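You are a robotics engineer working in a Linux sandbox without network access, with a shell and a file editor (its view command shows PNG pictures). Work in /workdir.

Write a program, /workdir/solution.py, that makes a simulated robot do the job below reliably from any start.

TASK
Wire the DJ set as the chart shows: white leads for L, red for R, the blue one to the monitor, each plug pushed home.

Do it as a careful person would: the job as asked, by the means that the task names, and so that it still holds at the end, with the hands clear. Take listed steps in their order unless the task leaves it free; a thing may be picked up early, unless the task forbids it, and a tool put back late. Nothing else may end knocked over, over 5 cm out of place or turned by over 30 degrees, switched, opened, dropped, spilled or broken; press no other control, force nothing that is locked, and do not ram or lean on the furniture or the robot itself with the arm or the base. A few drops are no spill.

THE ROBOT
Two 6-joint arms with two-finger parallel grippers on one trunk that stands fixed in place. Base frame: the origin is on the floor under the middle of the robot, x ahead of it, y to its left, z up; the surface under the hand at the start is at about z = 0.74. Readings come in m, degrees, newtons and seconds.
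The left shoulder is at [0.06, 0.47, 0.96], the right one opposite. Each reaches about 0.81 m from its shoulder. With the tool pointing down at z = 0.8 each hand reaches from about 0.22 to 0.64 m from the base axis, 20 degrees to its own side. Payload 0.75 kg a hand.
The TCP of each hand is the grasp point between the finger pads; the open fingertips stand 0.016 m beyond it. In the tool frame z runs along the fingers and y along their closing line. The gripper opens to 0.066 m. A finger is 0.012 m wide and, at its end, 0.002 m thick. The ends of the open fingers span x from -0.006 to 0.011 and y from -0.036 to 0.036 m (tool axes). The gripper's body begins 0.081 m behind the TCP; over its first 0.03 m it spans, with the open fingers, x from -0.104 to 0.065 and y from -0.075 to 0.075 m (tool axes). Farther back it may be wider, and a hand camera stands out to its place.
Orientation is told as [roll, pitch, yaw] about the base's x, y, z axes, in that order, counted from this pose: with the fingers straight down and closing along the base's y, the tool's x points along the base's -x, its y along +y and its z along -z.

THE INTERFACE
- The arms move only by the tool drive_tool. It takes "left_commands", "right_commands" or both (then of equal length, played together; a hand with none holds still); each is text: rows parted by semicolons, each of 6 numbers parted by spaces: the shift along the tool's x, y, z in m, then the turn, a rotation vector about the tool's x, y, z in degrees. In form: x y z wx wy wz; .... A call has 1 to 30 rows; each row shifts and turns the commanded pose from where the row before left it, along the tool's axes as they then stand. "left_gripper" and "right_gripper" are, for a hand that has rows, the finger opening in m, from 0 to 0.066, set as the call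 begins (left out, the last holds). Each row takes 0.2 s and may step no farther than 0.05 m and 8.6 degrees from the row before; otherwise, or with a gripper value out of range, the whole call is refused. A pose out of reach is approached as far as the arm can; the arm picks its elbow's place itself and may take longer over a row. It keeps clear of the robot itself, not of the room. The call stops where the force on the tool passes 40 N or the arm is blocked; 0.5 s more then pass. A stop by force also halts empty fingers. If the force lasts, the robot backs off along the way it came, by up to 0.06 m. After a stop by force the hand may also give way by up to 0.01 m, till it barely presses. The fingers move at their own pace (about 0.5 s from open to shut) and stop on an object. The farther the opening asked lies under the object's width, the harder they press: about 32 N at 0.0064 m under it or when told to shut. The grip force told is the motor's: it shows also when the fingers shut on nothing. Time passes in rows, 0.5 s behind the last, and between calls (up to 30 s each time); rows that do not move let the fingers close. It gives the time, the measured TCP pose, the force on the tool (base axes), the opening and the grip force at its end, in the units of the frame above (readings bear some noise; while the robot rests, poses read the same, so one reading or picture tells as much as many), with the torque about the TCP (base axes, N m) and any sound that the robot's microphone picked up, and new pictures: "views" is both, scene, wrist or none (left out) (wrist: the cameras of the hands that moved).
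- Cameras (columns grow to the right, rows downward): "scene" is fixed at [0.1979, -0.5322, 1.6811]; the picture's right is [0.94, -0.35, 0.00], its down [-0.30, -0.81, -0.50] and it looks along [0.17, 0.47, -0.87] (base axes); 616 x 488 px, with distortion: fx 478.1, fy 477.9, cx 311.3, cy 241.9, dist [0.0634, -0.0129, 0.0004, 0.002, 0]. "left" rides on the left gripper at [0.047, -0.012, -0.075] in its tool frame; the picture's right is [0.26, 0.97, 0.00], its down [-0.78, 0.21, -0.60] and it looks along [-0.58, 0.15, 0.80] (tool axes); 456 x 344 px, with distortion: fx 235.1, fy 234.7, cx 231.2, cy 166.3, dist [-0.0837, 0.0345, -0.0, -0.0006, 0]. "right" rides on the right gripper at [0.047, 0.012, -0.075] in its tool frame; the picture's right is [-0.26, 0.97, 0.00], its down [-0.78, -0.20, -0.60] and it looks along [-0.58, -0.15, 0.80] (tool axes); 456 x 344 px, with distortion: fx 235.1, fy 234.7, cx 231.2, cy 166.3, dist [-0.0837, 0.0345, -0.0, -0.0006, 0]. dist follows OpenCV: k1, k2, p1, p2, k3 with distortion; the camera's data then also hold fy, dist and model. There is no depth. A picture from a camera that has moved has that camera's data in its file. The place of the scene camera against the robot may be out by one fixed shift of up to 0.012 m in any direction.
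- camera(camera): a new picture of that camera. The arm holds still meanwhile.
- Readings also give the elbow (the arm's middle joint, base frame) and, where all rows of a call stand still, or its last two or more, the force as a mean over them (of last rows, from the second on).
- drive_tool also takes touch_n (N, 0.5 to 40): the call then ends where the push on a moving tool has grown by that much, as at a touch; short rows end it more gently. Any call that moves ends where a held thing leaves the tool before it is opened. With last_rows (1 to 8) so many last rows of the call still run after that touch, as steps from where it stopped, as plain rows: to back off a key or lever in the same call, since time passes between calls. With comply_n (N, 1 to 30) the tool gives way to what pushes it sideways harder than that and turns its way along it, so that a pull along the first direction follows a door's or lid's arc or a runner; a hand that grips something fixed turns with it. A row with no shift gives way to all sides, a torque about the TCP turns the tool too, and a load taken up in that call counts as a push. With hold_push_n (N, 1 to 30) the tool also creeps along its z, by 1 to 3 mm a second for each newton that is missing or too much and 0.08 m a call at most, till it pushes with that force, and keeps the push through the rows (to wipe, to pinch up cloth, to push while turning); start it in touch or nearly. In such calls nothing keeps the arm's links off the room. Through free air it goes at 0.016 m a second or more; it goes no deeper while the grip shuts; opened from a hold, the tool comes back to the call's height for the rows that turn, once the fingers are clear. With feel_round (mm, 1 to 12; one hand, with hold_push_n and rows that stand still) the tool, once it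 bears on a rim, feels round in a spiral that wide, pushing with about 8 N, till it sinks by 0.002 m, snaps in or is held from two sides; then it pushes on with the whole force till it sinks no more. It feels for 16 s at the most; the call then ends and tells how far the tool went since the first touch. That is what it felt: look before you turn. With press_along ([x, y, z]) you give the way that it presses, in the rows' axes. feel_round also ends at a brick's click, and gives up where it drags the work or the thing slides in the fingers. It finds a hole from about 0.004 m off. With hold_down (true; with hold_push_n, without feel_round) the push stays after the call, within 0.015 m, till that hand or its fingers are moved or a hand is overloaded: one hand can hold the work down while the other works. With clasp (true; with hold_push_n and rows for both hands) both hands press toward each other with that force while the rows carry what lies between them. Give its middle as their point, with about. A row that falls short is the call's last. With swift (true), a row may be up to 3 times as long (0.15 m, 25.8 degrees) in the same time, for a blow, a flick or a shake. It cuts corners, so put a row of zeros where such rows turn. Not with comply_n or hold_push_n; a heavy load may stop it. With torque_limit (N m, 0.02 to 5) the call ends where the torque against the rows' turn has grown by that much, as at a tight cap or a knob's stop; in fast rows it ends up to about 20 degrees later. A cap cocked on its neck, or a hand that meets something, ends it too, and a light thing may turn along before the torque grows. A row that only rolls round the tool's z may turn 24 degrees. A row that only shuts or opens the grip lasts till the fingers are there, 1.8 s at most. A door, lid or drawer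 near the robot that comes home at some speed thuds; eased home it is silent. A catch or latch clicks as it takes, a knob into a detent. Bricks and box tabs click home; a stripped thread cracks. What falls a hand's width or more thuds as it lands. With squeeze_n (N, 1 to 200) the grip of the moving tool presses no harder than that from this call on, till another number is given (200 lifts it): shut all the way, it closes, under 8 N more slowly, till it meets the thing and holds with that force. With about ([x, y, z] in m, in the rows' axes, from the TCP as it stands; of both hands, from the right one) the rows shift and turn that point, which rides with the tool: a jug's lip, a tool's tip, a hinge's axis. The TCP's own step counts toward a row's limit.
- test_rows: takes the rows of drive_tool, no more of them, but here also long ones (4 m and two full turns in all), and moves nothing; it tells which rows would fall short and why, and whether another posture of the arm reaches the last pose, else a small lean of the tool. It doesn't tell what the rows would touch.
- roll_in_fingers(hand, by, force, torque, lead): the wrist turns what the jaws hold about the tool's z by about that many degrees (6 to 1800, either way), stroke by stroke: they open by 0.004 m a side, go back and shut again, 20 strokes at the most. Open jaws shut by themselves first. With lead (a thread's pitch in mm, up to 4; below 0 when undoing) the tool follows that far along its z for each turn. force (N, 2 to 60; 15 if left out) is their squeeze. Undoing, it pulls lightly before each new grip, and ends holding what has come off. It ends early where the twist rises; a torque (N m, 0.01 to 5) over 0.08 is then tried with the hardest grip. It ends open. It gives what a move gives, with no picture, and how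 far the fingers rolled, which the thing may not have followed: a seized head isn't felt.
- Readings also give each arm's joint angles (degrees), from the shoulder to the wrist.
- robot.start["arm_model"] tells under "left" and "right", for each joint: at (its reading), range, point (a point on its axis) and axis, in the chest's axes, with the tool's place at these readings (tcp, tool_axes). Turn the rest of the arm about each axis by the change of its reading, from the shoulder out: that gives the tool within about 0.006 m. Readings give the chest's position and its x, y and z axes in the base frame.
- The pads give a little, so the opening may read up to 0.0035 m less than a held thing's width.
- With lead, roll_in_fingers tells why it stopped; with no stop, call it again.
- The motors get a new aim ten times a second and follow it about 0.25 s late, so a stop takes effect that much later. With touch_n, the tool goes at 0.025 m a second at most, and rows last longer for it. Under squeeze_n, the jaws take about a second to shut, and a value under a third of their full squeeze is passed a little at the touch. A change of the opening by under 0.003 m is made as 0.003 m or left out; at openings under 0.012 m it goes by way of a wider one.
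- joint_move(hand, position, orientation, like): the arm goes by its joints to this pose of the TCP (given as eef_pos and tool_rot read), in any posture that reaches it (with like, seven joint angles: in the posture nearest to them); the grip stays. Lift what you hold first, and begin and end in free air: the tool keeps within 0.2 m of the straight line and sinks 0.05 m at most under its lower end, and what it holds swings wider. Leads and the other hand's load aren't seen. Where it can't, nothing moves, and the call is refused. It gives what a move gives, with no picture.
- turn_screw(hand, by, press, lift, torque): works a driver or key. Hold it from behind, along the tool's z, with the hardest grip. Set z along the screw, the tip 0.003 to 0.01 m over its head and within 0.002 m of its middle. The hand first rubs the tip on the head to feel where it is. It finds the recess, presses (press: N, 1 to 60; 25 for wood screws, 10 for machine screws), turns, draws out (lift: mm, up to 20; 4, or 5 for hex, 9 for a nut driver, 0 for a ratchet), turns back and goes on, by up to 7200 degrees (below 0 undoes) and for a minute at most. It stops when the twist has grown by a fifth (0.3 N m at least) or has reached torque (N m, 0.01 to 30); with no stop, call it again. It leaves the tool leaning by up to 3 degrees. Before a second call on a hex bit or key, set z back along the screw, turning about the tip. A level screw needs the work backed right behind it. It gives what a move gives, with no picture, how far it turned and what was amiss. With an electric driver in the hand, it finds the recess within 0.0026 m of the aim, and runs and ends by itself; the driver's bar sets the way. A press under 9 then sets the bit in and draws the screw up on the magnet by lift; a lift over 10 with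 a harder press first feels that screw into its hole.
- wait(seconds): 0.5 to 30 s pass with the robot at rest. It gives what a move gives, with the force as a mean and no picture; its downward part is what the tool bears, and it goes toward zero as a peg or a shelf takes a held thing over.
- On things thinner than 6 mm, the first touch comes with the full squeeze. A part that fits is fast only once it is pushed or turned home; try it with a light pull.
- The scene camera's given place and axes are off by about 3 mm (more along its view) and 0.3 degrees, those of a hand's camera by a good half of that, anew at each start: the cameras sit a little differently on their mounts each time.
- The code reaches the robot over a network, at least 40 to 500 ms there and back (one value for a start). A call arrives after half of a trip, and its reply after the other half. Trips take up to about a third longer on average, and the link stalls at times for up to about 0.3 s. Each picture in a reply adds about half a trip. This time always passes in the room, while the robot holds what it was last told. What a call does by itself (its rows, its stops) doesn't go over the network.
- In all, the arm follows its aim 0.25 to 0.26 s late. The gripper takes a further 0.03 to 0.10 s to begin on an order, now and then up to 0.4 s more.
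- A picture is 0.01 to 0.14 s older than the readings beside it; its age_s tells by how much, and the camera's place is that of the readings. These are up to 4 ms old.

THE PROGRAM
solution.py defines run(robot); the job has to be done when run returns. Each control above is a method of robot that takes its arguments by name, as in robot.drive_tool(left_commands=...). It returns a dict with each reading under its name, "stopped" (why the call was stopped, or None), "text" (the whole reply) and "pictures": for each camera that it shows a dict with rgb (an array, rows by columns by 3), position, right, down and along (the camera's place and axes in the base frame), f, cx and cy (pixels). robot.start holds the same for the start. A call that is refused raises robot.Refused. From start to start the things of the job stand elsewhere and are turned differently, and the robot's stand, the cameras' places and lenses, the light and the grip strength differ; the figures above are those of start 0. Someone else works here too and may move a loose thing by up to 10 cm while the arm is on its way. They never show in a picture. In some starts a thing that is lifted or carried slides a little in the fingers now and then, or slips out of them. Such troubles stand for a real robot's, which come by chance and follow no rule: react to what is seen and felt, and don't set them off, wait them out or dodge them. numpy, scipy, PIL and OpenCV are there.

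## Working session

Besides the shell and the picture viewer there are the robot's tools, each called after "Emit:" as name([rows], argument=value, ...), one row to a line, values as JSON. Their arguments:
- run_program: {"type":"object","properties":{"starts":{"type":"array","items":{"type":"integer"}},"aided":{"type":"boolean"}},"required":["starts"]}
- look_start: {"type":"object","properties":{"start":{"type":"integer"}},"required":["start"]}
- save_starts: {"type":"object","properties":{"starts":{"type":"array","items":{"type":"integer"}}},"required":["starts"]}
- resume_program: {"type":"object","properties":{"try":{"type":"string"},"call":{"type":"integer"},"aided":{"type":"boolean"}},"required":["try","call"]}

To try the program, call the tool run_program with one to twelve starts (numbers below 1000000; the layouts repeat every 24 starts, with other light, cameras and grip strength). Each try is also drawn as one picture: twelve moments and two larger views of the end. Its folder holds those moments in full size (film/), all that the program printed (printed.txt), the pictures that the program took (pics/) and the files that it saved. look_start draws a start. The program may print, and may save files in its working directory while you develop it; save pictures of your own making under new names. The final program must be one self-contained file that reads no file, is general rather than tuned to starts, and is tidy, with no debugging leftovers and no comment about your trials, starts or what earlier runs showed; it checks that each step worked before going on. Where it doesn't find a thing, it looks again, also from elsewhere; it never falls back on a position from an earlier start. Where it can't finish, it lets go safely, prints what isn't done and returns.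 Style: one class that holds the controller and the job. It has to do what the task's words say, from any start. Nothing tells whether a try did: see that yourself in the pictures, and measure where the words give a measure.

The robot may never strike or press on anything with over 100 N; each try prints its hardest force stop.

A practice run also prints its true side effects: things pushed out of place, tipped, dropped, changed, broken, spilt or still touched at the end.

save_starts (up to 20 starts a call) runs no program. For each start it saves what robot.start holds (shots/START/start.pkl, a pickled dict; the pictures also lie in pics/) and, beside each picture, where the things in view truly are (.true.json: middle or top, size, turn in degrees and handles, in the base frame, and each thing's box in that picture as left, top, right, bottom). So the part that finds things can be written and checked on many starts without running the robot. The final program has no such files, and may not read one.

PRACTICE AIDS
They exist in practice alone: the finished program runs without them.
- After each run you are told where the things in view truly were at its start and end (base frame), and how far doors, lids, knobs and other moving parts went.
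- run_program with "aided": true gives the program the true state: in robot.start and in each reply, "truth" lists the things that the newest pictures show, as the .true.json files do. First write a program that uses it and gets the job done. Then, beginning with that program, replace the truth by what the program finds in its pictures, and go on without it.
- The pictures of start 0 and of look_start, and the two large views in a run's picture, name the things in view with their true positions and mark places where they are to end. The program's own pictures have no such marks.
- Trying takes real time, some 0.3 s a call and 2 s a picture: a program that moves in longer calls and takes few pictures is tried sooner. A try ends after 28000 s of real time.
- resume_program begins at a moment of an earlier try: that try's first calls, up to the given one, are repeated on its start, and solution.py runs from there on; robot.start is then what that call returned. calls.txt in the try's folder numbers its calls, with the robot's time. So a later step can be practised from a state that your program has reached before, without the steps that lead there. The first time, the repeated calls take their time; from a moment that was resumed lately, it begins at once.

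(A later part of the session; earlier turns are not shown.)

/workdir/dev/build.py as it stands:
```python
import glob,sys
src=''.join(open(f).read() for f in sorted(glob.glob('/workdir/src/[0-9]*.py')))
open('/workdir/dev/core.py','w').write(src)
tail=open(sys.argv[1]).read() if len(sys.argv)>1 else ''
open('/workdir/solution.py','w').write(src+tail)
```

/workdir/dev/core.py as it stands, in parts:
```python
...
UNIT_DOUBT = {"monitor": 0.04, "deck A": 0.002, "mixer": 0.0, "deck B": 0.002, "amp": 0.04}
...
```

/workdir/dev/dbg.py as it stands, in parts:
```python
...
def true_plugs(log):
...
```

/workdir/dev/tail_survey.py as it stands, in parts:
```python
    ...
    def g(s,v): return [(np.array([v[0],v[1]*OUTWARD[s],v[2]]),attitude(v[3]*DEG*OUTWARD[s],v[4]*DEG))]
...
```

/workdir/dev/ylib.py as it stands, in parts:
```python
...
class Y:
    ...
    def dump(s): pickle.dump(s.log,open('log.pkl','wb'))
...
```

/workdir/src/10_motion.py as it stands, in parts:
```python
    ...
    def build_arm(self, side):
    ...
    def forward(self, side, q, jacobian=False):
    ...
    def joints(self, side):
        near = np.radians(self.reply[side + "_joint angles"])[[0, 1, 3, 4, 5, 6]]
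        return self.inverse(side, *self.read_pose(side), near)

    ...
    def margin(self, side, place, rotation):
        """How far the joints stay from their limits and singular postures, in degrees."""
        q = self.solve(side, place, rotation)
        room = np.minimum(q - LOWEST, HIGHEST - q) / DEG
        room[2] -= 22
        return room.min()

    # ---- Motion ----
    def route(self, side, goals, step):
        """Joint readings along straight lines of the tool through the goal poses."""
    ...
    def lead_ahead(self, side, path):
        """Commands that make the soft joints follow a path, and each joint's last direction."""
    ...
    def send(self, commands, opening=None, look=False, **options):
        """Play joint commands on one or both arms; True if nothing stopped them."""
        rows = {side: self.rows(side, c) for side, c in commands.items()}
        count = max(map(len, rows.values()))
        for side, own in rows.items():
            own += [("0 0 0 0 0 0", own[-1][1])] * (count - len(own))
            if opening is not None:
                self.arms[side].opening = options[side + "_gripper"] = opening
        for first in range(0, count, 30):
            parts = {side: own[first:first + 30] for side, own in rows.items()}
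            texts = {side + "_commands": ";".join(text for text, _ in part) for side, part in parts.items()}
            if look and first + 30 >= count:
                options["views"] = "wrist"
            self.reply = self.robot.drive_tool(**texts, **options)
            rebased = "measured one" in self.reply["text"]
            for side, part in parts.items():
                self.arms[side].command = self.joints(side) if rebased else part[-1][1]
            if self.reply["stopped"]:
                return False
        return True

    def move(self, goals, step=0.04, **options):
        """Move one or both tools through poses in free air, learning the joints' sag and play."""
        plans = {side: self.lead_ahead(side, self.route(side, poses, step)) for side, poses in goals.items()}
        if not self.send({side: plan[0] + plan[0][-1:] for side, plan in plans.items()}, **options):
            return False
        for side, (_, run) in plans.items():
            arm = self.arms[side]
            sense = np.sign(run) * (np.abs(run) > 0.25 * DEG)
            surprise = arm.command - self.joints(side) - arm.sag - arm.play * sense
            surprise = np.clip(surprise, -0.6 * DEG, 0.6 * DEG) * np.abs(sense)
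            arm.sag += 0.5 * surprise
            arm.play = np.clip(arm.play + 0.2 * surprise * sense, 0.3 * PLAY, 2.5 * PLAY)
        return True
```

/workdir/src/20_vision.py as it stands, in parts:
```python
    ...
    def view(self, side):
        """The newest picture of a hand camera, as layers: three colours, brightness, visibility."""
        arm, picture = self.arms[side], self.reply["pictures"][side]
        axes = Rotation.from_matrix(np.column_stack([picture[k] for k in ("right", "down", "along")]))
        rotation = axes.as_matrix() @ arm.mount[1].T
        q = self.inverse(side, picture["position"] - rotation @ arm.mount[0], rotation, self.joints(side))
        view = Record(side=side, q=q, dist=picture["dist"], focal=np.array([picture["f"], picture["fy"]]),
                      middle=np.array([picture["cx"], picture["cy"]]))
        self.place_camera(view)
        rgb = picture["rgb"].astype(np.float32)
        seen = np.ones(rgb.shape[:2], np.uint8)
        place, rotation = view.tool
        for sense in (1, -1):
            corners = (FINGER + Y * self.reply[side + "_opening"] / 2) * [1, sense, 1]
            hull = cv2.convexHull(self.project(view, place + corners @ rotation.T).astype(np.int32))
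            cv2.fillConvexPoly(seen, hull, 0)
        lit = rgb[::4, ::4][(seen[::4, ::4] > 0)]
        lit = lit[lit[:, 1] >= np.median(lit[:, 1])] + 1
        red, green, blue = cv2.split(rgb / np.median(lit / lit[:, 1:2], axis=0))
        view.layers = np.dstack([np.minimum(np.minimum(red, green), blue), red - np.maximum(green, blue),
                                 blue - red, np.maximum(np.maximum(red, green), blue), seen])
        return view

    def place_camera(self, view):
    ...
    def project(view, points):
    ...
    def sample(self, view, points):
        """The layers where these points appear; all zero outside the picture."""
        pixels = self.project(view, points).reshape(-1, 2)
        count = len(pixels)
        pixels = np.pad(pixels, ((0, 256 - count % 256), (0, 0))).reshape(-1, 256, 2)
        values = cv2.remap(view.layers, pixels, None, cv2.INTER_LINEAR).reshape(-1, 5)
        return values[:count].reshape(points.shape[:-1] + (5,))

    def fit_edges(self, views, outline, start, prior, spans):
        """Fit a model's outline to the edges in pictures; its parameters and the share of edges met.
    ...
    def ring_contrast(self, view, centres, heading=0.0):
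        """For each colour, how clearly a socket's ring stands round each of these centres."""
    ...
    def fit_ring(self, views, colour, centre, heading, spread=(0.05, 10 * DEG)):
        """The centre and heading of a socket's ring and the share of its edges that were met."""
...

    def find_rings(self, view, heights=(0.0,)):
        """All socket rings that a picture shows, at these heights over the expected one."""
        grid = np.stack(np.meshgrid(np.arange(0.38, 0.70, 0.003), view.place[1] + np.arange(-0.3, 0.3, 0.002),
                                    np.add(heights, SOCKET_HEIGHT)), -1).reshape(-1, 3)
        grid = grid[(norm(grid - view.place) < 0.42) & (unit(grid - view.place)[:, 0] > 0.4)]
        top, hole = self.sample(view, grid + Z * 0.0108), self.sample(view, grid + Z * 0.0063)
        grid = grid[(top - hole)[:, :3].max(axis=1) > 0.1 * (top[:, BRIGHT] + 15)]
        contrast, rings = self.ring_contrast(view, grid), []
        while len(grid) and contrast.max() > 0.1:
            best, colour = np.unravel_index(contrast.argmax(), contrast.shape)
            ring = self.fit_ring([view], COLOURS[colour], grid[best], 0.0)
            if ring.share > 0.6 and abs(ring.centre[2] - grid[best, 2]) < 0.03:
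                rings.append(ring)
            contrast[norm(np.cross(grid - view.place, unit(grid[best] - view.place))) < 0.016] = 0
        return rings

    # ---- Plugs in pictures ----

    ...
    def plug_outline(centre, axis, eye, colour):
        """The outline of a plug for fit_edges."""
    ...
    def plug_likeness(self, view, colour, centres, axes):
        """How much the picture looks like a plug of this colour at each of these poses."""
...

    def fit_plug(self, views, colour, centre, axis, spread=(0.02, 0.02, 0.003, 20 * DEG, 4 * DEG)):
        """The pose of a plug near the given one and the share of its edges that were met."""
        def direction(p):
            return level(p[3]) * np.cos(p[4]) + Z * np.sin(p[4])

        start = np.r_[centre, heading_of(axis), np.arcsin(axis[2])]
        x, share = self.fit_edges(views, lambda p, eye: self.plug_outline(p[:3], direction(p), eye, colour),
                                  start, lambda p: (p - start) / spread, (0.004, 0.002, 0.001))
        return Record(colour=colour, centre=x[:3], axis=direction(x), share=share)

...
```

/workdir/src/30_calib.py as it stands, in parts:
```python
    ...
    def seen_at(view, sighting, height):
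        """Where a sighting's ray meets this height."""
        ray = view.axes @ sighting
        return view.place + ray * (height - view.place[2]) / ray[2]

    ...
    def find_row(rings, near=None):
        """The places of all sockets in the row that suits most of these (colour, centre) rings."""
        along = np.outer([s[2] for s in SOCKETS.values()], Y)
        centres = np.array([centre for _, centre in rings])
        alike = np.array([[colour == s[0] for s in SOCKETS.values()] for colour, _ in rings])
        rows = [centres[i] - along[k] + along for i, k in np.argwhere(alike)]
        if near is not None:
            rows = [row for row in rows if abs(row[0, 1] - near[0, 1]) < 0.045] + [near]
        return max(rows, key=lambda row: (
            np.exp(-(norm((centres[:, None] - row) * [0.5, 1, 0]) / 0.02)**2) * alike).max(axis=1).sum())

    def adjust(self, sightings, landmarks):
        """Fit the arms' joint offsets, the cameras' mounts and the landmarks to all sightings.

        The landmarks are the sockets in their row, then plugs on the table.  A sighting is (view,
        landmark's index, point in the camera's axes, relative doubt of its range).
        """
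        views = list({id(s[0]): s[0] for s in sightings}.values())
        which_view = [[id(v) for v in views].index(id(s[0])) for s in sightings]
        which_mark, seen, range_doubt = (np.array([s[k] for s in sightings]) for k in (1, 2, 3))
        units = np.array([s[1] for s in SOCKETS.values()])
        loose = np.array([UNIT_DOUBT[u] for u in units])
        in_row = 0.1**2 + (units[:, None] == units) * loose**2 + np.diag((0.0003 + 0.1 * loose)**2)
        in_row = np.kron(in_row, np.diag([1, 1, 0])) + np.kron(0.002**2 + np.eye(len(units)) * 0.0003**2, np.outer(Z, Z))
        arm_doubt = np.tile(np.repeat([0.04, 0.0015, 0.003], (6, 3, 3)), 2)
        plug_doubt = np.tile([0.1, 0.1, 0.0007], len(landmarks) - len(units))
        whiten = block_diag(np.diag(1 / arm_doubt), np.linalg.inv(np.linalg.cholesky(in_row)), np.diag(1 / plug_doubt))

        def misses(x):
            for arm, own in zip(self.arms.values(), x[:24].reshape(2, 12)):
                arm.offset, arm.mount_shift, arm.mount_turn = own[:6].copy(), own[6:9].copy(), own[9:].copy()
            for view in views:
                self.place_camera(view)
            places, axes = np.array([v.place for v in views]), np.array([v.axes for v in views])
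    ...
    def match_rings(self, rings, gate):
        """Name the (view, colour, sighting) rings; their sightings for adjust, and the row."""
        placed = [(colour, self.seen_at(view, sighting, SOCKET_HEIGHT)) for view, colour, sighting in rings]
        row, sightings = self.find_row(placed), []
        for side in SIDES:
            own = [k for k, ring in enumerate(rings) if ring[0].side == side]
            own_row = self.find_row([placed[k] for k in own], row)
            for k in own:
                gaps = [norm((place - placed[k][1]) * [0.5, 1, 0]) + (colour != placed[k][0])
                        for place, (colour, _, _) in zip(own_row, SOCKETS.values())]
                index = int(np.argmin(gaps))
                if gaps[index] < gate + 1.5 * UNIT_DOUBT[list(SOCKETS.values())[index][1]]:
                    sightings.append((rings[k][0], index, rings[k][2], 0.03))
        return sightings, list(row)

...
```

```bash
cd /workdir; cp -r src src_old; cat > src/00_head.py <<'E'
"""Wire a DJ set: seven leads, fourteen plugs, two arms.

The hand cameras find the sockets and the plugs and calibrate the arms on them.  Each lead is
taken by one plug and drawn along, which shows its other plug and brings that within reach.
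Each plug is measured in the fingers, lined up with its socket and pushed until it snaps home.
Lengths are in m, forces in N, angles in radians unless a name says degrees.
"""
import itertools
from types import SimpleNamespace as Record

import cv2
import numpy as np
from scipy.linalg import block_diag
from scipy.optimize import linear_sum_assignment
from scipy.spatial import ConvexHull
from scipy.spatial.transform import Rotation

SIDES = ("left", "right")
OUTWARD = {"left": 1, "right": -1}
OTHER = {"left": "right", "right": "left"}
COLOURS = ("white", "red", "blue")
BRIGHT, SEEN = 3, 4  # Picture layers after those of the three colours.
X, Y, Z = np.eye(3)
DEG = np.pi / 180
FINGERS_DOWN = np.diag([-1.0, 1.0, -1.0])

TABLE, TABLE_HALF = 0.74, 0.65
PLATFORM_EDGE, PLATFORM_TOP = 0.185, 0.837  # The plate that carries the arms.
SOCKET_HEIGHT = 0.785
RING_INNER, RING_OUTER = 0.0086, 0.013
# Places along the row count from the mixer's middle to the left; loose devices may stand askew.
DEVICES = {name: Record(along=along, half=half, top=top, loose=loose) for name, along, half, top, loose in (
    ("monitor", 0.388, 0.055, 0.915, True),
    ("deck A", 0.245, 0.075, 0.826, False),
    ("mixer", 0.0, 0.16, 0.826, False),
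    ("deck B", -0.245, 0.075, 0.826, False),
    ("amp", -0.3955, 0.065, 0.826, True))}
SOCKETS = {name: Record(colour=colour, device=device, along=along) for name, colour, device, along in (
    ("MONITOR IN", "blue", "monitor", 0.388),
    ("DECK A OUT L", "white", "deck A", 0.2675),
    ("DECK A OUT R", "red", "deck A", 0.2225),
    ("CH 1 L", "white", "mixer", 0.135),
    ("CH 1 R", "red", "mixer", 0.09),
    ("BOOTH", "blue", "mixer", 0.045),
    ("MAIN L", "white", "mixer", 0.0),
    ("MAIN R", "red", "mixer", -0.045),
    ("CH 2 L", "white", "mixer", -0.09),
    ("CH 2 R", "red", "mixer", -0.135),
    ("DECK B OUT L", "white", "deck B", -0.2225),
    ("DECK B OUT R", "red", "deck B", -0.2675),
    ("AMP IN L", "white", "amp", -0.373),
    ("AMP IN R", "red", "amp", -0.418))}
# The chart: each lead's outer socket and its socket on the mixer.
CHART = (("DECK A OUT L", "CH 1 L"), ("DECK A OUT R", "CH 1 R"),
         ("DECK B OUT L", "CH 2 L"), ("DECK B OUT R", "CH 2 R"),
         ("AMP IN L", "MAIN L"), ("AMP IN R", "MAIN R"), ("MONITOR IN", "BOOTH"))
MATE = {**dict(CHART), **{inner: outer for outer, inner in CHART}}

# A plug along its axis, from the middle of its coloured body toward the tip.
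CONE_END, BODY_HALF, PIN_TIP = -0.0275, 0.018, 0.046
BODY_RADIUS, PIN_RADIUS = 0.0066, 0.0031
HOME = BODY_HALF - PIN_TIP  # The gap between tip and face when the plug is home.
LEAD_LENGTH = 0.565  # Between the bodies of a taut lead.
GRIP_AT = -0.005

# Corners of the finger at positive y, from its pad's plane, and the pad's middle, in tool axes.
FINGER = np.array([[10, 0, 17], [10, 3, 17], [-1, 0, 16], [-1, 3, 16], [21, 7, -36], [20, 23, -34],
                   [27, 12, -55], [27, 24, -55], [-32, 2, -55], [-32, 24, -55],
                   [8, 2, -62], [18, 10, -70], [18, 24, -70], [-36, 2, -78], [-36, 24, -78]]) / 1000
PAD = np.array([0.0045, 0.0, 0.011])
# Corners at positive y of the hand's rail, bracket, camera and wrist, in mm.
HAND_PARTS = (
    [(x, y, z) for x, y in ((-24, 76), (24, 76), (-38, 40), (34, 40)) for z in (-81, -112)],
    [(-104, 24, -95), (-62, 24, -112), (-72, 24, -140), (-114, 24, -123)],
    [(x, 25, z) for x in (36, 65) for z in (-66, -97)],
    [(x, 35, z) for x in (-35, 35) for z in (-112, -230)])

# Joints from the shoulder out: stiffness (N m / rad), play from friction, sag, limits.
STIFFNESS = np.array([2.1, 4.5, 5.7, 2.0, 3.4, 2.0]) / DEG
PLAY = np.array([0.17, 1.0, 0.55, 0.3, 0.35, 0.2]) * DEG
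SAG = np.array([0.0, -0.4, -0.2, 0.0, 0.0, 0.0]) * DEG
LOWEST = np.array([-110, -90, 34, -130, 10, -172]) * DEG
HIGHEST = np.array([110, 69, 170, 130, 125, 172]) * DEG

# Poses of the left hand for looking (x, y, z, heading and tilt in degrees); the right one mirrors them.
CALIBRATION_TOUR = ((0.33, 0.12, 0.92, 0, 20), (0.36, 0.17, 0.9, 40, 20), (0.35, 0.25, 0.92, -70, 15),
                    (0.33, 0.28, 0.92, 0, 15), (0.33, 0.44, 0.95, 0, 5), (0.33, 0.33, 0.92, 80, 15))
SURVEYS = (((0.23, 0.42, 1.0, 0, -18), (0.23, 0.26, 1.0, 0, -18), (0.23, 0.1, 1.0, 0, -18)),
           ((0.33, 0.5, 0.98, 0, -22), (0.33, 0.34, 0.98, 0, -22), (0.33, 0.18, 0.98, 0, -22),
            (0.3, 0.04, 0.98, -20, -15)),
           ((0.33, 0.45, 0.96, -80, -10), (0.35, 0.3, 0.94, -80, -5), (0.33, 0.15, 0.94, -80, 0),
            (0.3, 0.12, 0.94, 70, -5)))


def unit(v):
    return v / np.linalg.norm(v, axis=-1, keepdims=True)


def norm(v):
    return np.linalg.norm(v, axis=-1)


def turn(vector):
    """The rotation matrix of a rotation vector."""
    return cv2.Rodrigues(np.asarray(vector, float))[0]


def turn_of(matrix):
    """The rotation vector of a rotation matrix."""
    return Rotation.from_matrix(matrix).as_rotvec()


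def level(heading):
    """The level unit vector with this heading."""
    return np.array([np.cos(heading), np.sin(heading), 0.0])


def heading_of(v):
    return np.arctan2(v[1], v[0])


def attitude(heading, tilt, roll=0.0):
    """Tool axes over a level plug: fingers tilted toward its tip, then rolled round it."""
    return turn(Z * heading) @ turn(X * roll) @ turn(-Y * tilt) @ FINGERS_DOWN


def lattice(xs, ys, zs):
    return np.stack(np.meshgrid(xs, ys, zs, indexing="ij"), -1)


def wireframe(corners):
    """Points along the edges of the convex hull of these corners."""
    edges = {pair for face in ConvexHull(corners).simplices for pair in itertools.combinations(sorted(face), 2)}
    return np.vstack([np.linspace(corners[a], corners[b], int(norm(corners[a] - corners[b]) / 0.008) + 2)
                      for a, b in sorted(edges)])


class Wiring:
    """The controller of both arms and the job."""

    def __init__(self, robot):
        self.robot = robot
        self.reply = robot.start
        self.arms = {side: self.build_arm(side) for side in SIDES}
        for side in SIDES:
            self.arms[side].command = self.joints(side)
        self.finger_shape = wireframe(FINGER)
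        self.hand_shape = np.vstack([wireframe(np.vstack([part, np.multiply(part, [1, -1, 1])]) / 1000)
                                     for part in HAND_PARTS])
        self.devices = {}
        self.state = dict.fromkeys(SOCKETS, "empty")  # Then "in", at last "home".
        self.plugs = [Record(colour=socket.colour, centre=None, axis=None, seen=False, socket=None, failures=0)
                      for socket in SOCKETS.values()]
        self.overview = []
        self.snapped = False

E
python3 - <<'E'
s=open('/workdir/src/10_motion.py').read()
s=s.replace('''        room = np.minimum(q - LOWEST, HIGHEST - q) / DEG
        room[2] -= 22
        return room.min()
''','''        return np.minimum(q - LOWEST, HIGHEST - q).min() / DEG
''')
s=s.replace('''            rebased = "measured one" in self.reply["text"]
''','''            self.snapped |= "snap" in str(self.reply.get("heard"))
            rebased = "measured one" in self.reply["text"]
''')
i=s.index('    def move(self')
s=s[:i]+'''    def move(self, goals, step=0.04, **options):
        """Move one or both tools through poses in free air, learning the joints' sag and play."""
        plans = {side: self.lead_ahead(side, self.route(side, poses, step)) for side, poses in goals.items()}
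        arrived = self.send({side: plan[0] + plan[0][-1:] for side, plan in plans.items()}, **options)
        for side, (_, run) in plans.items():
            self.check_grip(side)
            if not arrived:
                raise RuntimeError(self.reply["stopped"])
            arm = self.arms[side]
            sense = np.sign(run) * (np.abs(run) > 0.25 * DEG)
            surprise = arm.command - self.joints(side) - arm.sag - arm.play * sense
            surprise = np.clip(surprise, -0.6 * DEG, 0.6 * DEG) * np.abs(sense)
            arm.sag += 0.5 * surprise
            arm.play = np.clip(arm.play + 0.2 * surprise * sense, 0.3 * PLAY, 2.5 * PLAY)

    def feel(self, side, poses, step, **options):
        """Move a tool through poses where it may touch something; True if nothing stopped it."""
        commands, _ = self.lead_ahead(side, self.route(side, poses, step))
        arrived = self.send({side: commands + commands[-1:]}, **options)
        self.check_grip(side)
        return arrived

    def grip(self, side, opening, **options):
        self.send({side: [self.arms[side].command] * 3}, opening, **options)

    def check_grip(self, side):
        if self.arms[side].held and self.reply[side + "_opening"] < 0.004:
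            raise RuntimeError("a plug slipped out of the %s hand" % side)

    def anchor(self, side):
        """Command the present pose outright, since rows only add to what was commanded before."""
        arm = self.arms[side]
        place, rotation = self.forward(side, arm.command)
        angles = Rotation.from_matrix(rotation @ FINGERS_DOWN).as_euler("xyz", degrees=True)
        self.reply = self.robot.joint_move(hand=side, position=place.tolist(), orientation=angles.tolist(),
                                           like=self.reply[side + "_joint angles"])
        if "measured one" in self.reply["text"]:
            arm.command = self.joints(side)

'''
open('/workdir/src/10_motion.py','w').write(s)
E
cat > src/15_space.py <<'E'
    # ---- Free space ----

    def socket(self, name):
        """The middle of a socket's mouth and the direction into it."""
        socket = SOCKETS[name]
        device = self.devices[socket.device]
        across = level(device.heading + np.pi / 2)
        return device.centre + across * (socket.along - DEVICES[socket.device].along), level(device.heading)

    def obstacles(self):
        """Boxes as origin, heading, low corner and high corner, with heights from the floor."""
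        mixer = self.devices["mixer"].centre
        boxes = [(X * PLATFORM_EDGE, 0.0, (-1, -1, PLATFORM_TOP - 0.04), (0, 1, PLATFORM_TOP)),
                 (mixer, 0.0, (-1, TABLE_HALF, 0), (1, 1, 2)),
                 (mixer, 0.0, (0.04, -0.33, 0), (0.2, 0.33, 0.85))]
        for name, device in self.devices.items():
            half, top = DEVICES[name].half, DEVICES[name].top
            boxes.append((device.centre, device.heading, (0, -half, 0), (0.16, half, top)))
        for name in SOCKETS:
            if self.state[name] != "empty":
                mouth, inward = self.socket(name)
                boxes.append((mouth, heading_of(inward), (-0.05, -BODY_RADIUS, mouth[2] - BODY_RADIUS),
                              (0, BODY_RADIUS, mouth[2] + BODY_RADIUS)))
        return [(origin * [1, 1, 0], turn(Z * heading), np.array(low), np.array(high))
                for origin, heading, low, high in boxes]

    def clearance(self, place, rotation, opening, boxes, load=()):
        """How near the hand and the points of its load come to the boxes, or its body to the table."""
        finger = self.finger_shape + Y * opening / 2
        points = place + np.vstack([self.hand_shape, finger, finger * [1, -1, 1], *load]) @ rotation.T
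        nearest = min(points[:len(self.hand_shape), 2].min() - TABLE, 0.03)
        for origin, axes, low, high in boxes:
            middle = (place - origin) @ axes
            if norm(middle - np.clip(middle, low, high)) < 0.2:
                local = (points - origin) @ axes
                beyond = np.maximum(low - local, local - high)
                nearest = min(nearest, (norm(np.maximum(beyond, 0)) + np.minimum(beyond.max(axis=1), 0)).min())
        return nearest

    def easiest(self, side, options, opening):
        """Of options with a cost and poses, the one that leaves joints and hand most room.

        Its ease is at most 1, and below 0 if it can't be done.
        """
        boxes, best = self.obstacles(), None

        def ease(option, room):
            return room - 2 if room < 0.33 else max(min(room, 1) - option.cost, 0.01 * room)

        for option in options:
            option.room = min(self.margin(side, *pose) for pose in option.poses) / 15
        for option in sorted(options, key=lambda o: -ease(o, o.room)):
            if best and ease(option, option.room) <= best.ease:
                break
            gap = min(self.clearance(*pose, opening, boxes) for pose in option.poses)
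            option.side, option.ease = side, ease(option, min(option.room, gap / 0.015))
            if not best or option.ease > best.ease:
                best = option
        return best

    def way(self, side, place, rotation):
        """Poses that lead to this one by way of the lowest height at which nothing is near."""
        arm, boxes, start = self.arms[side], self.obstacles(), self.pose(side)
        load = [arm.held.centre + np.outer(np.linspace(CONE_END, PIN_TIP, 8), arm.held.axis)] if arm.held else []
        opening = 2 * BODY_RADIUS if arm.held else max(arm.opening, 0.04)
        needed = min(self.clearance(*pose, opening, boxes, load) for pose in (start, (place, rotation)))
        for height in np.arange(0.815, 1.02, 0.025):
            poses = [(np.r_[p[:2], height], r) for p, r in (start, (place, rotation)) if p[2] < height]
            poses.append((place, rotation))
            if all(self.clearance(*self.forward(side, q + arm.offset), opening, boxes, load)
                   >= min(0.018, needed - 0.002) for q in self.route(side, poses, 0.025)):
                break
        return poses

    @staticmethod
    def station(side, x, y, z, heading, tilt):
        return np.array([x, y * OUTWARD[side], z]), attitude(heading * DEG * OUTWARD[side], tilt * DEG)

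    def travel(self, side, place, rotation, **options):
        """Bring a tool to a pose round all obstacles, with the other arm out of the way."""
        other = OTHER[side]
        rest = self.station(other, *SURVEYS[0][0])
        if norm(self.pose(other)[0] - rest[0]) > 0.03:
            self.move({other: self.way(other, *rest)})
        self.move({side: self.way(side, place, rotation)}, 0.028 if self.arms[side].held else 0.04, **options)

E
python3 - <<'E'
s=open('/workdir/src/20_vision.py').read()
s=s.replace('''        seen = np.ones(rgb.shape[:2], np.uint8)
        place, rotation = view.tool
        for sense in (1, -1):
            corners = (FINGER + Y * self.reply[side + "_opening"] / 2) * [1, sense, 1]
            hull = cv2.convexHull(self.project(view, place + corners @ rotation.T).astype(np.int32))
            cv2.fillConvexPoly(seen, hull, 0)
        lit = rgb[::4, ::4][(seen[::4, ::4] > 0)]
        lit = lit[lit[:, 1] >= np.median(lit[:, 1])] + 1
        red, green, blue = cv2.split(rgb / np.median(lit / lit[:, 1:2], axis=0))
        view.layers = np.dstack([np.minimum(np.minimum(red, green), blue), red - np.maximum(green, blue),
                                 blue - red, np.maximum(np.maximum(red, green), blue), seen])
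        return view
''','''        lit = rgb[::4, ::4].reshape(-1, 3)
        lit = lit[lit[:, 1] >= np.percentile(lit[:, 1], 60)] + 1
        red, green, blue = cv2.split(rgb / np.median(lit / lit[:, 1:2], axis=0))
        view.layers = np.dstack([np.minimum(np.minimum(red, green), blue), red - np.maximum(green, blue),
                                 blue - red, np.maximum(np.maximum(red, green), blue), np.ones_like(red)])
        place, rotation = view.tool
        for sense in (1, -1):
            self.hide(view, place + (FINGER + Y * self.reply[side + "_opening"] / 2) * [1, sense, 1] @ rotation.T)
        return view

    def hide(self, view, corners):
        """Mark what lies behind the hull of these corners as not seen."""
        seen = np.ascontiguousarray(view.layers[..., SEEN])
        cv2.fillConvexPoly(seen, cv2.convexHull(self.project(view, corners).astype(np.int32)), 0)
        view.layers[..., SEEN] = seen
''')
i=s.index('    def find_rings'); j=s.index('    # ---- Plugs in pictures')
s=s[:i]+'''    def find_rings(self, view, grid, headings=(0.0,)):
        """All socket rings that a picture shows near the points of a grid."""
        grid = grid.reshape(-1, 3)
        grid = grid[(norm(grid - view.place) < 0.42) & (unit(grid - view.place)[:, 0] > 0.4)]
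        top, hole = self.sample(view, grid + Z * 0.0108), self.sample(view, grid + Z * 0.0063)
        grid = grid[(top - hole)[:, :3].max(axis=1) > 0.1 * (top[:, BRIGHT] + 15)]
        contrast, rings = np.stack([self.ring_contrast(view, grid, h) for h in headings], axis=1), []
        while len(grid) and contrast.max() > 0.1:
            best, heading, colour = np.unravel_index(contrast.argmax(), contrast.shape)
            ring = self.fit_ring([view], COLOURS[colour], grid[best], headings[heading])
            if ring.share > 0.6 and abs(ring.centre[2] - grid[best, 2]) < 0.03:
                rings.append(ring)
            contrast[norm(np.cross(grid - view.place, unit(grid[best] - view.place))) < 0.016] = 0
        return rings

    def locate(self, name, views):
        """Search these views for a socket and note where its device stands; False if it isn't seen."""
        socket, (mouth, inward) = SOCKETS[name], self.socket(name)
        loose, steps = DEVICES[socket.device].loose, np.arange(-0.12, 0.12, 0.002)
        grid = mouth + lattice(steps, steps, [0.0]).reshape(-1, 3)
        for other, twin in SOCKETS.items():
            if other != name and twin.colour == socket.colour:
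                grid = grid[norm(grid - mouth) < norm(grid - self.socket(other)[0]) * (1.5 if loose else 0.8)]
        headings = np.arange(-3, 4) * 13 * DEG if loose else [heading_of(inward)]
        found = [(view, ring) for view in views for ring in self.find_rings(view, grid, headings)
                 if ring.colour == socket.colour and abs(ring.centre[2] - mouth[2]) < 0.008]
        if not found:
            return False
        best = max(found, key=lambda f: f[1].share - norm(f[1].centre - f[0].place) - 2 * norm(f[1].centre - mouth))[1]
        agreeing = [view for view, ring in found if norm(ring.centre - best.centre) < 0.012]
        return self.refine(name, agreeing, best.centre, best.heading if loose else heading_of(inward))

    def refine(self, name, views, mouth, heading):
        """Fit a socket's ring from this guess on and note where its device stands; False if it doesn't fit."""
        socket = SOCKETS[name]
        spread = (0.01, (6 if DEVICES[socket.device].loose else 0.2) * DEG)
        ring = self.fit_ring(views, socket.colour, mouth, heading, spread)
        if ring.share > 0.5:
            device = self.devices[socket.device]
            device.heading = ring.heading
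            device.centre = device.centre + ring.centre - self.socket(name)[0]
        return ring.share > 0.5

'''+s[j:]
i=s.index('    def fit_plug'); 
s=s[:i]+'''    def fit_plug(self, view, colour, centre, axis, up=Z, spread=(0.02, 0.02, 0.003, 20 * DEG, 4 * DEG)):
        """The pose of a plug near the given one and the share of its edges that were met.

        The spread is that of its shifts along, across and up, of its turn and of its pitch.
        """
        across = unit(np.cross(up, axis))
        frame = np.array([axis, across, np.cross(axis, across)])

        def pose(p):
            return centre + p[:3] @ frame, unit(axis + p[3:] @ frame[1:])

        x, share = self.fit_edges([view], lambda p, eye: self.plug_outline(*pose(p), eye, colour),
                                  np.zeros(5), lambda p: p / spread, (0.004, 0.002, 0.001))
        return Record(colour=colour, centre=pose(x)[0], axis=pose(x)[1], share=share, view=view)

    def table_map(self, view, grid):
        """How strongly each colour stands out on a grid of 1.5 mm over the table, and where that is known."""
        flat = self.sample(view, grid)
        known = (flat[..., SEEN] > 0.99) & (unit(view.place - grid)[..., 2] > 0.4)
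        white = np.where(known, flat[..., 0], np.median(flat[..., 0][known]) if known.any() else 0).astype(np.float32)
        flat[..., 0] -= cv2.morphologyEx(cv2.GaussianBlur(white, (0, 0), 1.0), cv2.MORPH_OPEN, np.ones((17, 17)))
        return flat[..., :3] / (flat[..., BRIGHT, None] + 15) * known[..., None], known

    def find_plugs(self, view, colours=COLOURS):
        """All plugs that a picture shows lying on the table."""
        grid = lattice(np.arange(0.12, 0.62, 0.0015), view.place[1] + np.arange(-0.36, 0.36, 0.0015),
                       [TABLE + BODY_RADIUS])[:, :, 0]
        tints, _ = self.table_map(view, grid)
        for name, device in self.devices.items():
            local = (grid - device.centre) @ turn(Z * device.heading)
            tints[(local[..., 0] > -0.004) & (np.abs(local[..., 1]) < DEVICES[name].half + 0.01)] = 0
        headings, shifts = (g.ravel() for g in np.meshgrid(np.arange(0, 360, 10) * DEG, np.arange(-6, 7) * 0.0025))
        axes, plugs = np.column_stack([np.cos(headings), np.sin(headings), 0 * headings]), []
        for colour in colours:
            thick = cv2.erode(tints[..., COLOURS.index(colour)], cv2.getStructuringElement(cv2.MORPH_ELLIPSE, (7, 7)))
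            thick = cv2.GaussianBlur(thick, (0, 0), 1.2)
            for _ in range(30):
                cell = np.unravel_index(thick.argmax(), thick.shape)
                if thick[cell] < (0.08 if colour == "white" else 0.18):
                    break
                thick[norm(grid - grid[cell]) < 0.009] = 0
                centres = grid[cell] + axes * shifts[:, None]
                likeness = self.plug_likeness(view, colour, centres, axes)
                best = likeness.argmax()
                if likeness[best] < 0.45:
                    continue
                plug = self.fit_plug(view, colour, centres[best], axes[best])
                plug.likeness = self.plug_likeness(view, colour, plug.centre[None], plug.axis[None])[0]
                if plug.share > 0.45 and plug.likeness > 0.45 and not any(
                        norm(plug.centre - p.centre) < 0.01 for p in plugs):
                    plugs.append(plug)
                    offset = grid - plug.centre
                    thick[(np.abs(offset @ plug.axis) < 0.022) & (norm(np.cross(offset, plug.axis)) < 0.007)] = 0
        return plugs

'''
open('/workdir/src/20_vision.py','w').write(s)

s=open('/workdir/src/30_calib.py').read()
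s=s.replace("[s[2] for s in SOCKETS.values()]","[s.along for s in SOCKETS.values()]").replace("colour == s[0] for s in SOCKETS","colour == s.colour for s in SOCKETS")
s=s.replace('''        units = np.array([s[1] for s in SOCKETS.values()])
        loose = np.array([UNIT_DOUBT[u] for u in units])
        in_row = 0.1**2 + (units[:, None] == units) * loose**2 + np.diag((0.0003 + 0.1 * loose)**2)
        in_row = np.kron(in_row, np.diag([1, 1, 0])) + np.kron(0.002**2 + np.eye(len(units)) * 0.0003**2, np.outer(Z, Z))
''','''        devices, along = (np.array([getattr(s, key) for s in SOCKETS.values()]) for key in ("device", "along"))
        stray = np.array([0.04 if DEVICES[name].loose else 0.002 for name in devices])
        in_row = 0.1**2 + (devices[:, None] == devices) * stray**2 + np.diag((0.0002 + 0.1 * stray)**2)
        in_row = (np.kron(in_row, np.diag([1, 1, 0])) + np.kron(np.outer(along, along) * DEG**2, np.outer(X, X))
                  + np.kron(0.002**2 + np.eye(len(along)) * 0.0003**2, np.outer(Z, Z)))
''').replace("len(landmarks) - len(units)","len(landmarks) - len(along)")
i=s.index('                gaps = [norm((place - placed')
s=s[:i]+'''                gaps = [norm((place - placed[k][1]) * [0.5, 1, 0]) + (socket.colour != placed[k][0])
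                        for place, socket in zip(own_row, SOCKETS.values())]
                index = int(np.argmin(gaps))
                if gaps[index] < gate + 0.06 * DEVICES[list(SOCKETS.values())[index].device].loose:
                    sightings.append((rings[k][0], index, rings[k][2], 0.03))
        return sightings, list(row)

    def calibrate(self, views):
        """Calibrate both arms on the rings and plugs in these views and note where the row stands."""
        for heights, gate in (((-0.04, -0.02, 0, 0.02, 0.04), 0.04), ((-0.008, 0.008), 0.02)):
            grid = lattice(np.arange(0.38, 0.7, 0.003), np.arange(-0.3, 0.3, 0.002), np.add(heights, SOCKET_HEIGHT))
            rings = [(view, ring.colour, self.sighting(view, ring.centre))
                     for view in views for ring in self.find_rings(view, grid + Y * view.place[1])]
            if min(sum(ring[0].side == side for ring in rings) for side in SIDES) < 8:
                return False
            self.adjust(*self.match_rings(rings, gate))
        plugs = [(view, plug.colour, self.sighting(view, plug.centre))
                 for view in views for plug in self.find_plugs(view) if plug.share > 0.75]
        for gate in (0.012, 0.005):
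            sightings, landmarks = self.match_rings(rings, 0.012)
            colours = [None] * len(landmarks)
            for view, colour, sighting in plugs:
                centre = self.seen_at(view, sighting, TABLE + BODY_RADIUS)
                gaps = [norm(place - centre) + (colour != c) for place, c in zip(landmarks, colours)] + [gate]
                sightings.append((view, int(np.argmin(gaps)), sighting, 1.0))
                if min(gaps) == gate:
                    landmarks.append(centre)
                    colours.append(colour)
            places, residue = self.adjust(sightings, landmarks)
        mouths = dict(zip(SOCKETS, places))
        heading = heading_of(mouths["CH 1 L"] - mouths["CH 2 R"]) - np.pi / 2
        for name, device in DEVICES.items():
            own = [mouths[key] for key, socket in SOCKETS.items() if socket.device == name]
            self.devices[name] = Record(centre=np.mean(own, axis=0), heading=heading)
        return residue < 2

'''
open('/workdir/src/30_calib.py','w').write(s)
E
cd dev; cat > t7.py <<'E'
from dbg import *
import sys
for s in sys.argv[1:]:
    L=pickle.load(open(f'../runs/011_start{s}/log.pkl','rb')); w=Wiring(Record(start=L[0])); V=[]
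    for r in L:
        w.reply=r; V+=[w.view(h) for h in SIDES]
    adj=w.adjust
    def spy(sg,lm):
        out=adj(sg,lm); w.sightings,(w.places,w.residue)=sg,out; return out
    w.adjust=spy
    t=time.time(); ok=w.calibrate(V); T=true_plugs(L)
    print(s,ok,'res %.2f'%w.residue,'t %.1f'%(time.time()-t),'n',len(w.sightings),'rings',[sum(x[1]==k for x in w.sightings) for k in range(14)],'range ratio %.3f'%np.median([norm(w.places[k]-v.place)/norm(p) for v,k,p,_ in w.sightings if k<14]))
    print('  ',*[(w.arms[h].offset/DEG).round(1) for h in SIDES],*[(w.arms[h].mount_shift*1000).round(1) for h in SIDES])
    t=time.time(); f=[w.locate(n,V) for n in('MONITOR IN','AMP IN L')]; t=time.time()-t
    M=w.devices['mixer'].centre
    E=[min((p-t.centre for t in T),key=norm) for k,p in enumerate(w.places) if k>=14 and sum(x[1]==k for x in w.sightings)>1]; E=np.array([e for e in E if norm(e)<.012])*1000
    print('  ',f,'%.1f'%t,(M*1000).round(),*[f'{n} {((d.centre-M-Y*DEVICES[n].along)*1000).round()} {d.heading/DEG:.1f}' for n,d in w.devices.items()],'plug err',E.mean(0).round(1),'sd',E.std(0).round(1),len(E))
    pickle.dump({h:(a.offset,a.mount_shift,a.mount_turn) for h,a in w.arms.items()}|{'places':w.places,'devices':w.devices},open(f'cal{s}.pkl','wb'))
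E
python3 build.py; export OMP_NUM_THREADS=1; (python3 t7.py 12 23 11 16 2 > /tmp/a.txt 2>&1 & python3 t7.py 3 8 6 18 19 > /tmp/b.txt 2>&1; wait); cat /tmp/a.txt /tmp/b.txt
```

```text
12 True res 0.37 t 17.8 n 116 rings [0, 5, 4, 4, 4, 3, 2, 3, 6, 5, 6, 4, 5, 2] range ratio 0.981
   [-2.5  0.2  0.   4.3 -0.1 -2.9] [ 0.3  0.2  0.3  1.4 -4.8  2.2] [ 0.3 -0.7 -0.5] [-3.1 -0.3  2.9]
   [np.True_, np.True_] 0.6 [484.  25. 782.] monitor [-51.   9.   0.] 13.8 deck A [-13.   6.  -0.] 1.2 mixer [0. 0. 0.] 1.2 deck B [ 4. -0.  0.] 1.2 amp [5. 0. 1.] 0.4 plug err [ 2.9  1.6 -0.6] sd [1.6 1.4 0.4] 6
23 True res 0.22 t 13.8 n 119 rings [0, 3, 5, 6, 5, 5, 4, 3, 4, 2, 5, 2, 5, 5] range ratio 0.993
   [ 1.1 -0.   0.2 -1.3 -1.9 -2.1] [-0.8  0.1  0.   0.4  1.3 -2.8] [-0.7  0.8 -1.8] [-0.8  0.4 -0.2]
   [np.True_, np.True_] 0.5 [576. 165. 783.] monitor [-25.  -9.  -0.] 35.9 deck A [ 2.  0. -0.] -0.6 mixer [0. 0. 0.] -0.6 deck B [-2. -1. -0.] -0.6 amp [-27.  -1.   1.] -6.9 plug err [ 1.7 -4.3 -0.7] sd [2.5 0.8 1. ] 11
11 True res 0.32 t 15.7 n 126 rings [4, 7, 4, 4, 3, 2, 3, 4, 6, 4, 6, 5, 6, 3] range ratio 0.984
   [ 1.2  0.1  0.2 -1.5 -2.2  3.8] [-0.5  0.1  0.1 -0.5  1.3 -2.6] [ 2.5  1.7 -1.7] [-1.7  1.9 -1.1]
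   [np.True_, np.True_] 0.5 [525. -35. 783.] monitor [-51.   6.  -0.] -0.5 deck A [ 3. -0. -0.] -0.7 mixer [0. 0. 0.] -0.7 deck B [-3. -0. -0.] -0.7 amp [-5. -0.  0.] -0.8 plug err [-0.3 -3.  -0.4] sd [3.4 1.1 0.1] 12
16 True res 0.45 t 14.4 n 120 rings [6, 5, 3, 5, 3, 4, 4, 4, 3, 3, 5, 5, 4, 3] range ratio 0.985
   [ 0.7  0.  -0.2 -2.9 -2.3  0.4] [ 0.6 -0.1  0.2 -1.  -3.7  0.9] [ 0.6 -1.9 -0.7] [ 0.6  1.5 -1.6]
   [np.True_, np.True_] 0.5 [536. -28. 785.] monitor [-39.   6.  -0.] 1.3 deck A [0. 0. 0.] 0.1 mixer [0. 0. 0.] 0.1 deck B [ 2. -0.  0.] 0.1 amp [2. 0. 1.] 0.8 plug err [10.9  2.4 -0.4] sd [0.4 0.7 0.4] 5
2 True res 0.37 t 15.3 n 122 rings [5, 6, 3, 4, 3, 3, 2, 3, 4, 3, 6, 5, 6, 3] range ratio 0.982
   [-0.1  0.5 -0.3 -0.8  2.2  2.4] [-0.2 -0.2  0.5  1.5 -0.2 -0.9] [-1.2  0.5  2.5] [-0.1  0.3  0.8]
   [np.True_, np.True_] 0.6 [522. -27. 783.] monitor [-6.  3.  0.] -0.4 deck A [-1.  0.  0.] 0.3 mixer [0. 0. 0.] 0.3 deck B [ 1. -0.  0.] 0.3 amp [1. 0. 1.] 0.1 plug err [-3.9  2.5 -0.5] sd [1.4 0.5 0.4] 11
3 True res 0.24 t 16.6 n 123 rings [3, 6, 6, 5, 4, 4, 4, 3, 2, 4, 4, 4, 5, 3] range ratio 0.987
   [ 0.1 -0.3  0.9 -0.4 -1.3  1.8] [ 0.6  0.   0.3 -1.6 -0.6 -3. ] [ 0.7  1.1 -0.6] [ 2.2  0.5 -2. ]
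   [np.True_, np.True_] 0.6 [526.  70. 783.] monitor [-0.  2. -1.] -0.1 deck A [0. 0. 0.] -0.0 mixer [0. 0. 0.] -0.0 deck B [-0.  0. -0.] -0.0 amp [-33.  -7.  -0.] -6.8 plug err [ 0.5 -0.2 -0.4] sd [0.4 0.3 0.1] 10
8 True res 0.34 t 15.3 n 123 rings [6, 7, 5, 6, 4, 3, 4, 2, 4, 2, 4, 2, 3, 1] range ratio 0.986
   [-0.8  0.1 -0.1  0.3 -0.  -4.3] [ 0.9  0.3 -0.1 -0.7 -3.3 -2. ] [ 2.1  0.1 -1.9] [-1.  -0.   0.3]
   [np.True_, np.True_] 0.6 [531. -26. 784.] monitor [-4.  2.  0.] 0.1 deck A [-2.  0.  0.] 0.5 mixer [0. 0. 0.] 0.5 deck B [ 3. -0.  0.] 0.5 amp [-21.  -2.   0.] -6.0 plug err [ 6.6  3.  -0.4] sd [3.  1.  0.2] 10
6 True res 0.28 t 17.2 n 125 rings [3, 6, 6, 7, 4, 5, 4, 3, 3, 3, 3, 3, 5, 6] range ratio 0.982
   [ 0.8  0.1  0.1 -0.7 -0.4 -3.1] [-1.7  0.1  0.   2.8  3.4 -0.1] [-1.1  0.9  1.4] [1.4 2.1 0.2]
   [np.True_, np.True_] 0.5 [521.  65. 783.] monitor [ 4.  2. -0.] -1.2 deck A [3. 0. 0.] -0.6 mixer [0. 0. 0.] -0.6 deck B [-3. -0. -0.] -0.6 amp [-5. -0.  0.] -0.7 plug err [-3.5 -3.4 -0.9] sd [3.3 0.7 1.7] 10
18 True res 0.40 t 12.5 n 119 rings [3, 5, 5, 6, 4, 4, 3, 4, 3, 3, 4, 3, 5, 5] range ratio 0.990
   [ 0.3 -0.2  0.2 -0.  -2.3 -0.6] [ 1.   0.2 -0.1 -3.  -1.1  2.1] [ 1.6  0.2 -1.2] [ 2.4  0.6 -3.2]
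   [np.True_, np.True_] 0.5 [581. 118. 784.] monitor [1. 2. 2.] 0.1 deck A [2. 0. 0.] -0.5 mixer [0. 0. 0.] -0.5 deck B [-1.  0. -0.] -0.5 amp [-1.  1. -1.] 0.4 plug err [ 6.  -1.3 -0.3] sd [1.6 0.4 0.2] 10
19 True res 0.32 t 19.2 n 123 rings [2, 5, 5, 6, 3, 4, 4, 4, 4, 2, 4, 2, 5, 5] range ratio 0.984
   [ 1.4  0.8 -0.6 -3.4 -0.9 -1.1] [ 0.1 -0.1  0.3 -0.7 -0.9 -2.6] [ 1.5 -0.5 -1.1] [ 2.5 -0.7 -3.3]
   [np.True_, np.True_] 0.5 [527.  69. 783.] monitor [-8.  7. -2.] 10.2 deck A [ 1.  0. -0.] -0.2 mixer [0. 0. 0.] -0.2 deck B [-0. -0.  0.] -0.2 amp [-0.  0.  0.] 0.2 plug err [ 2.4 -0.4 -0.9] sd [1.  0.7 1.4] 10
```

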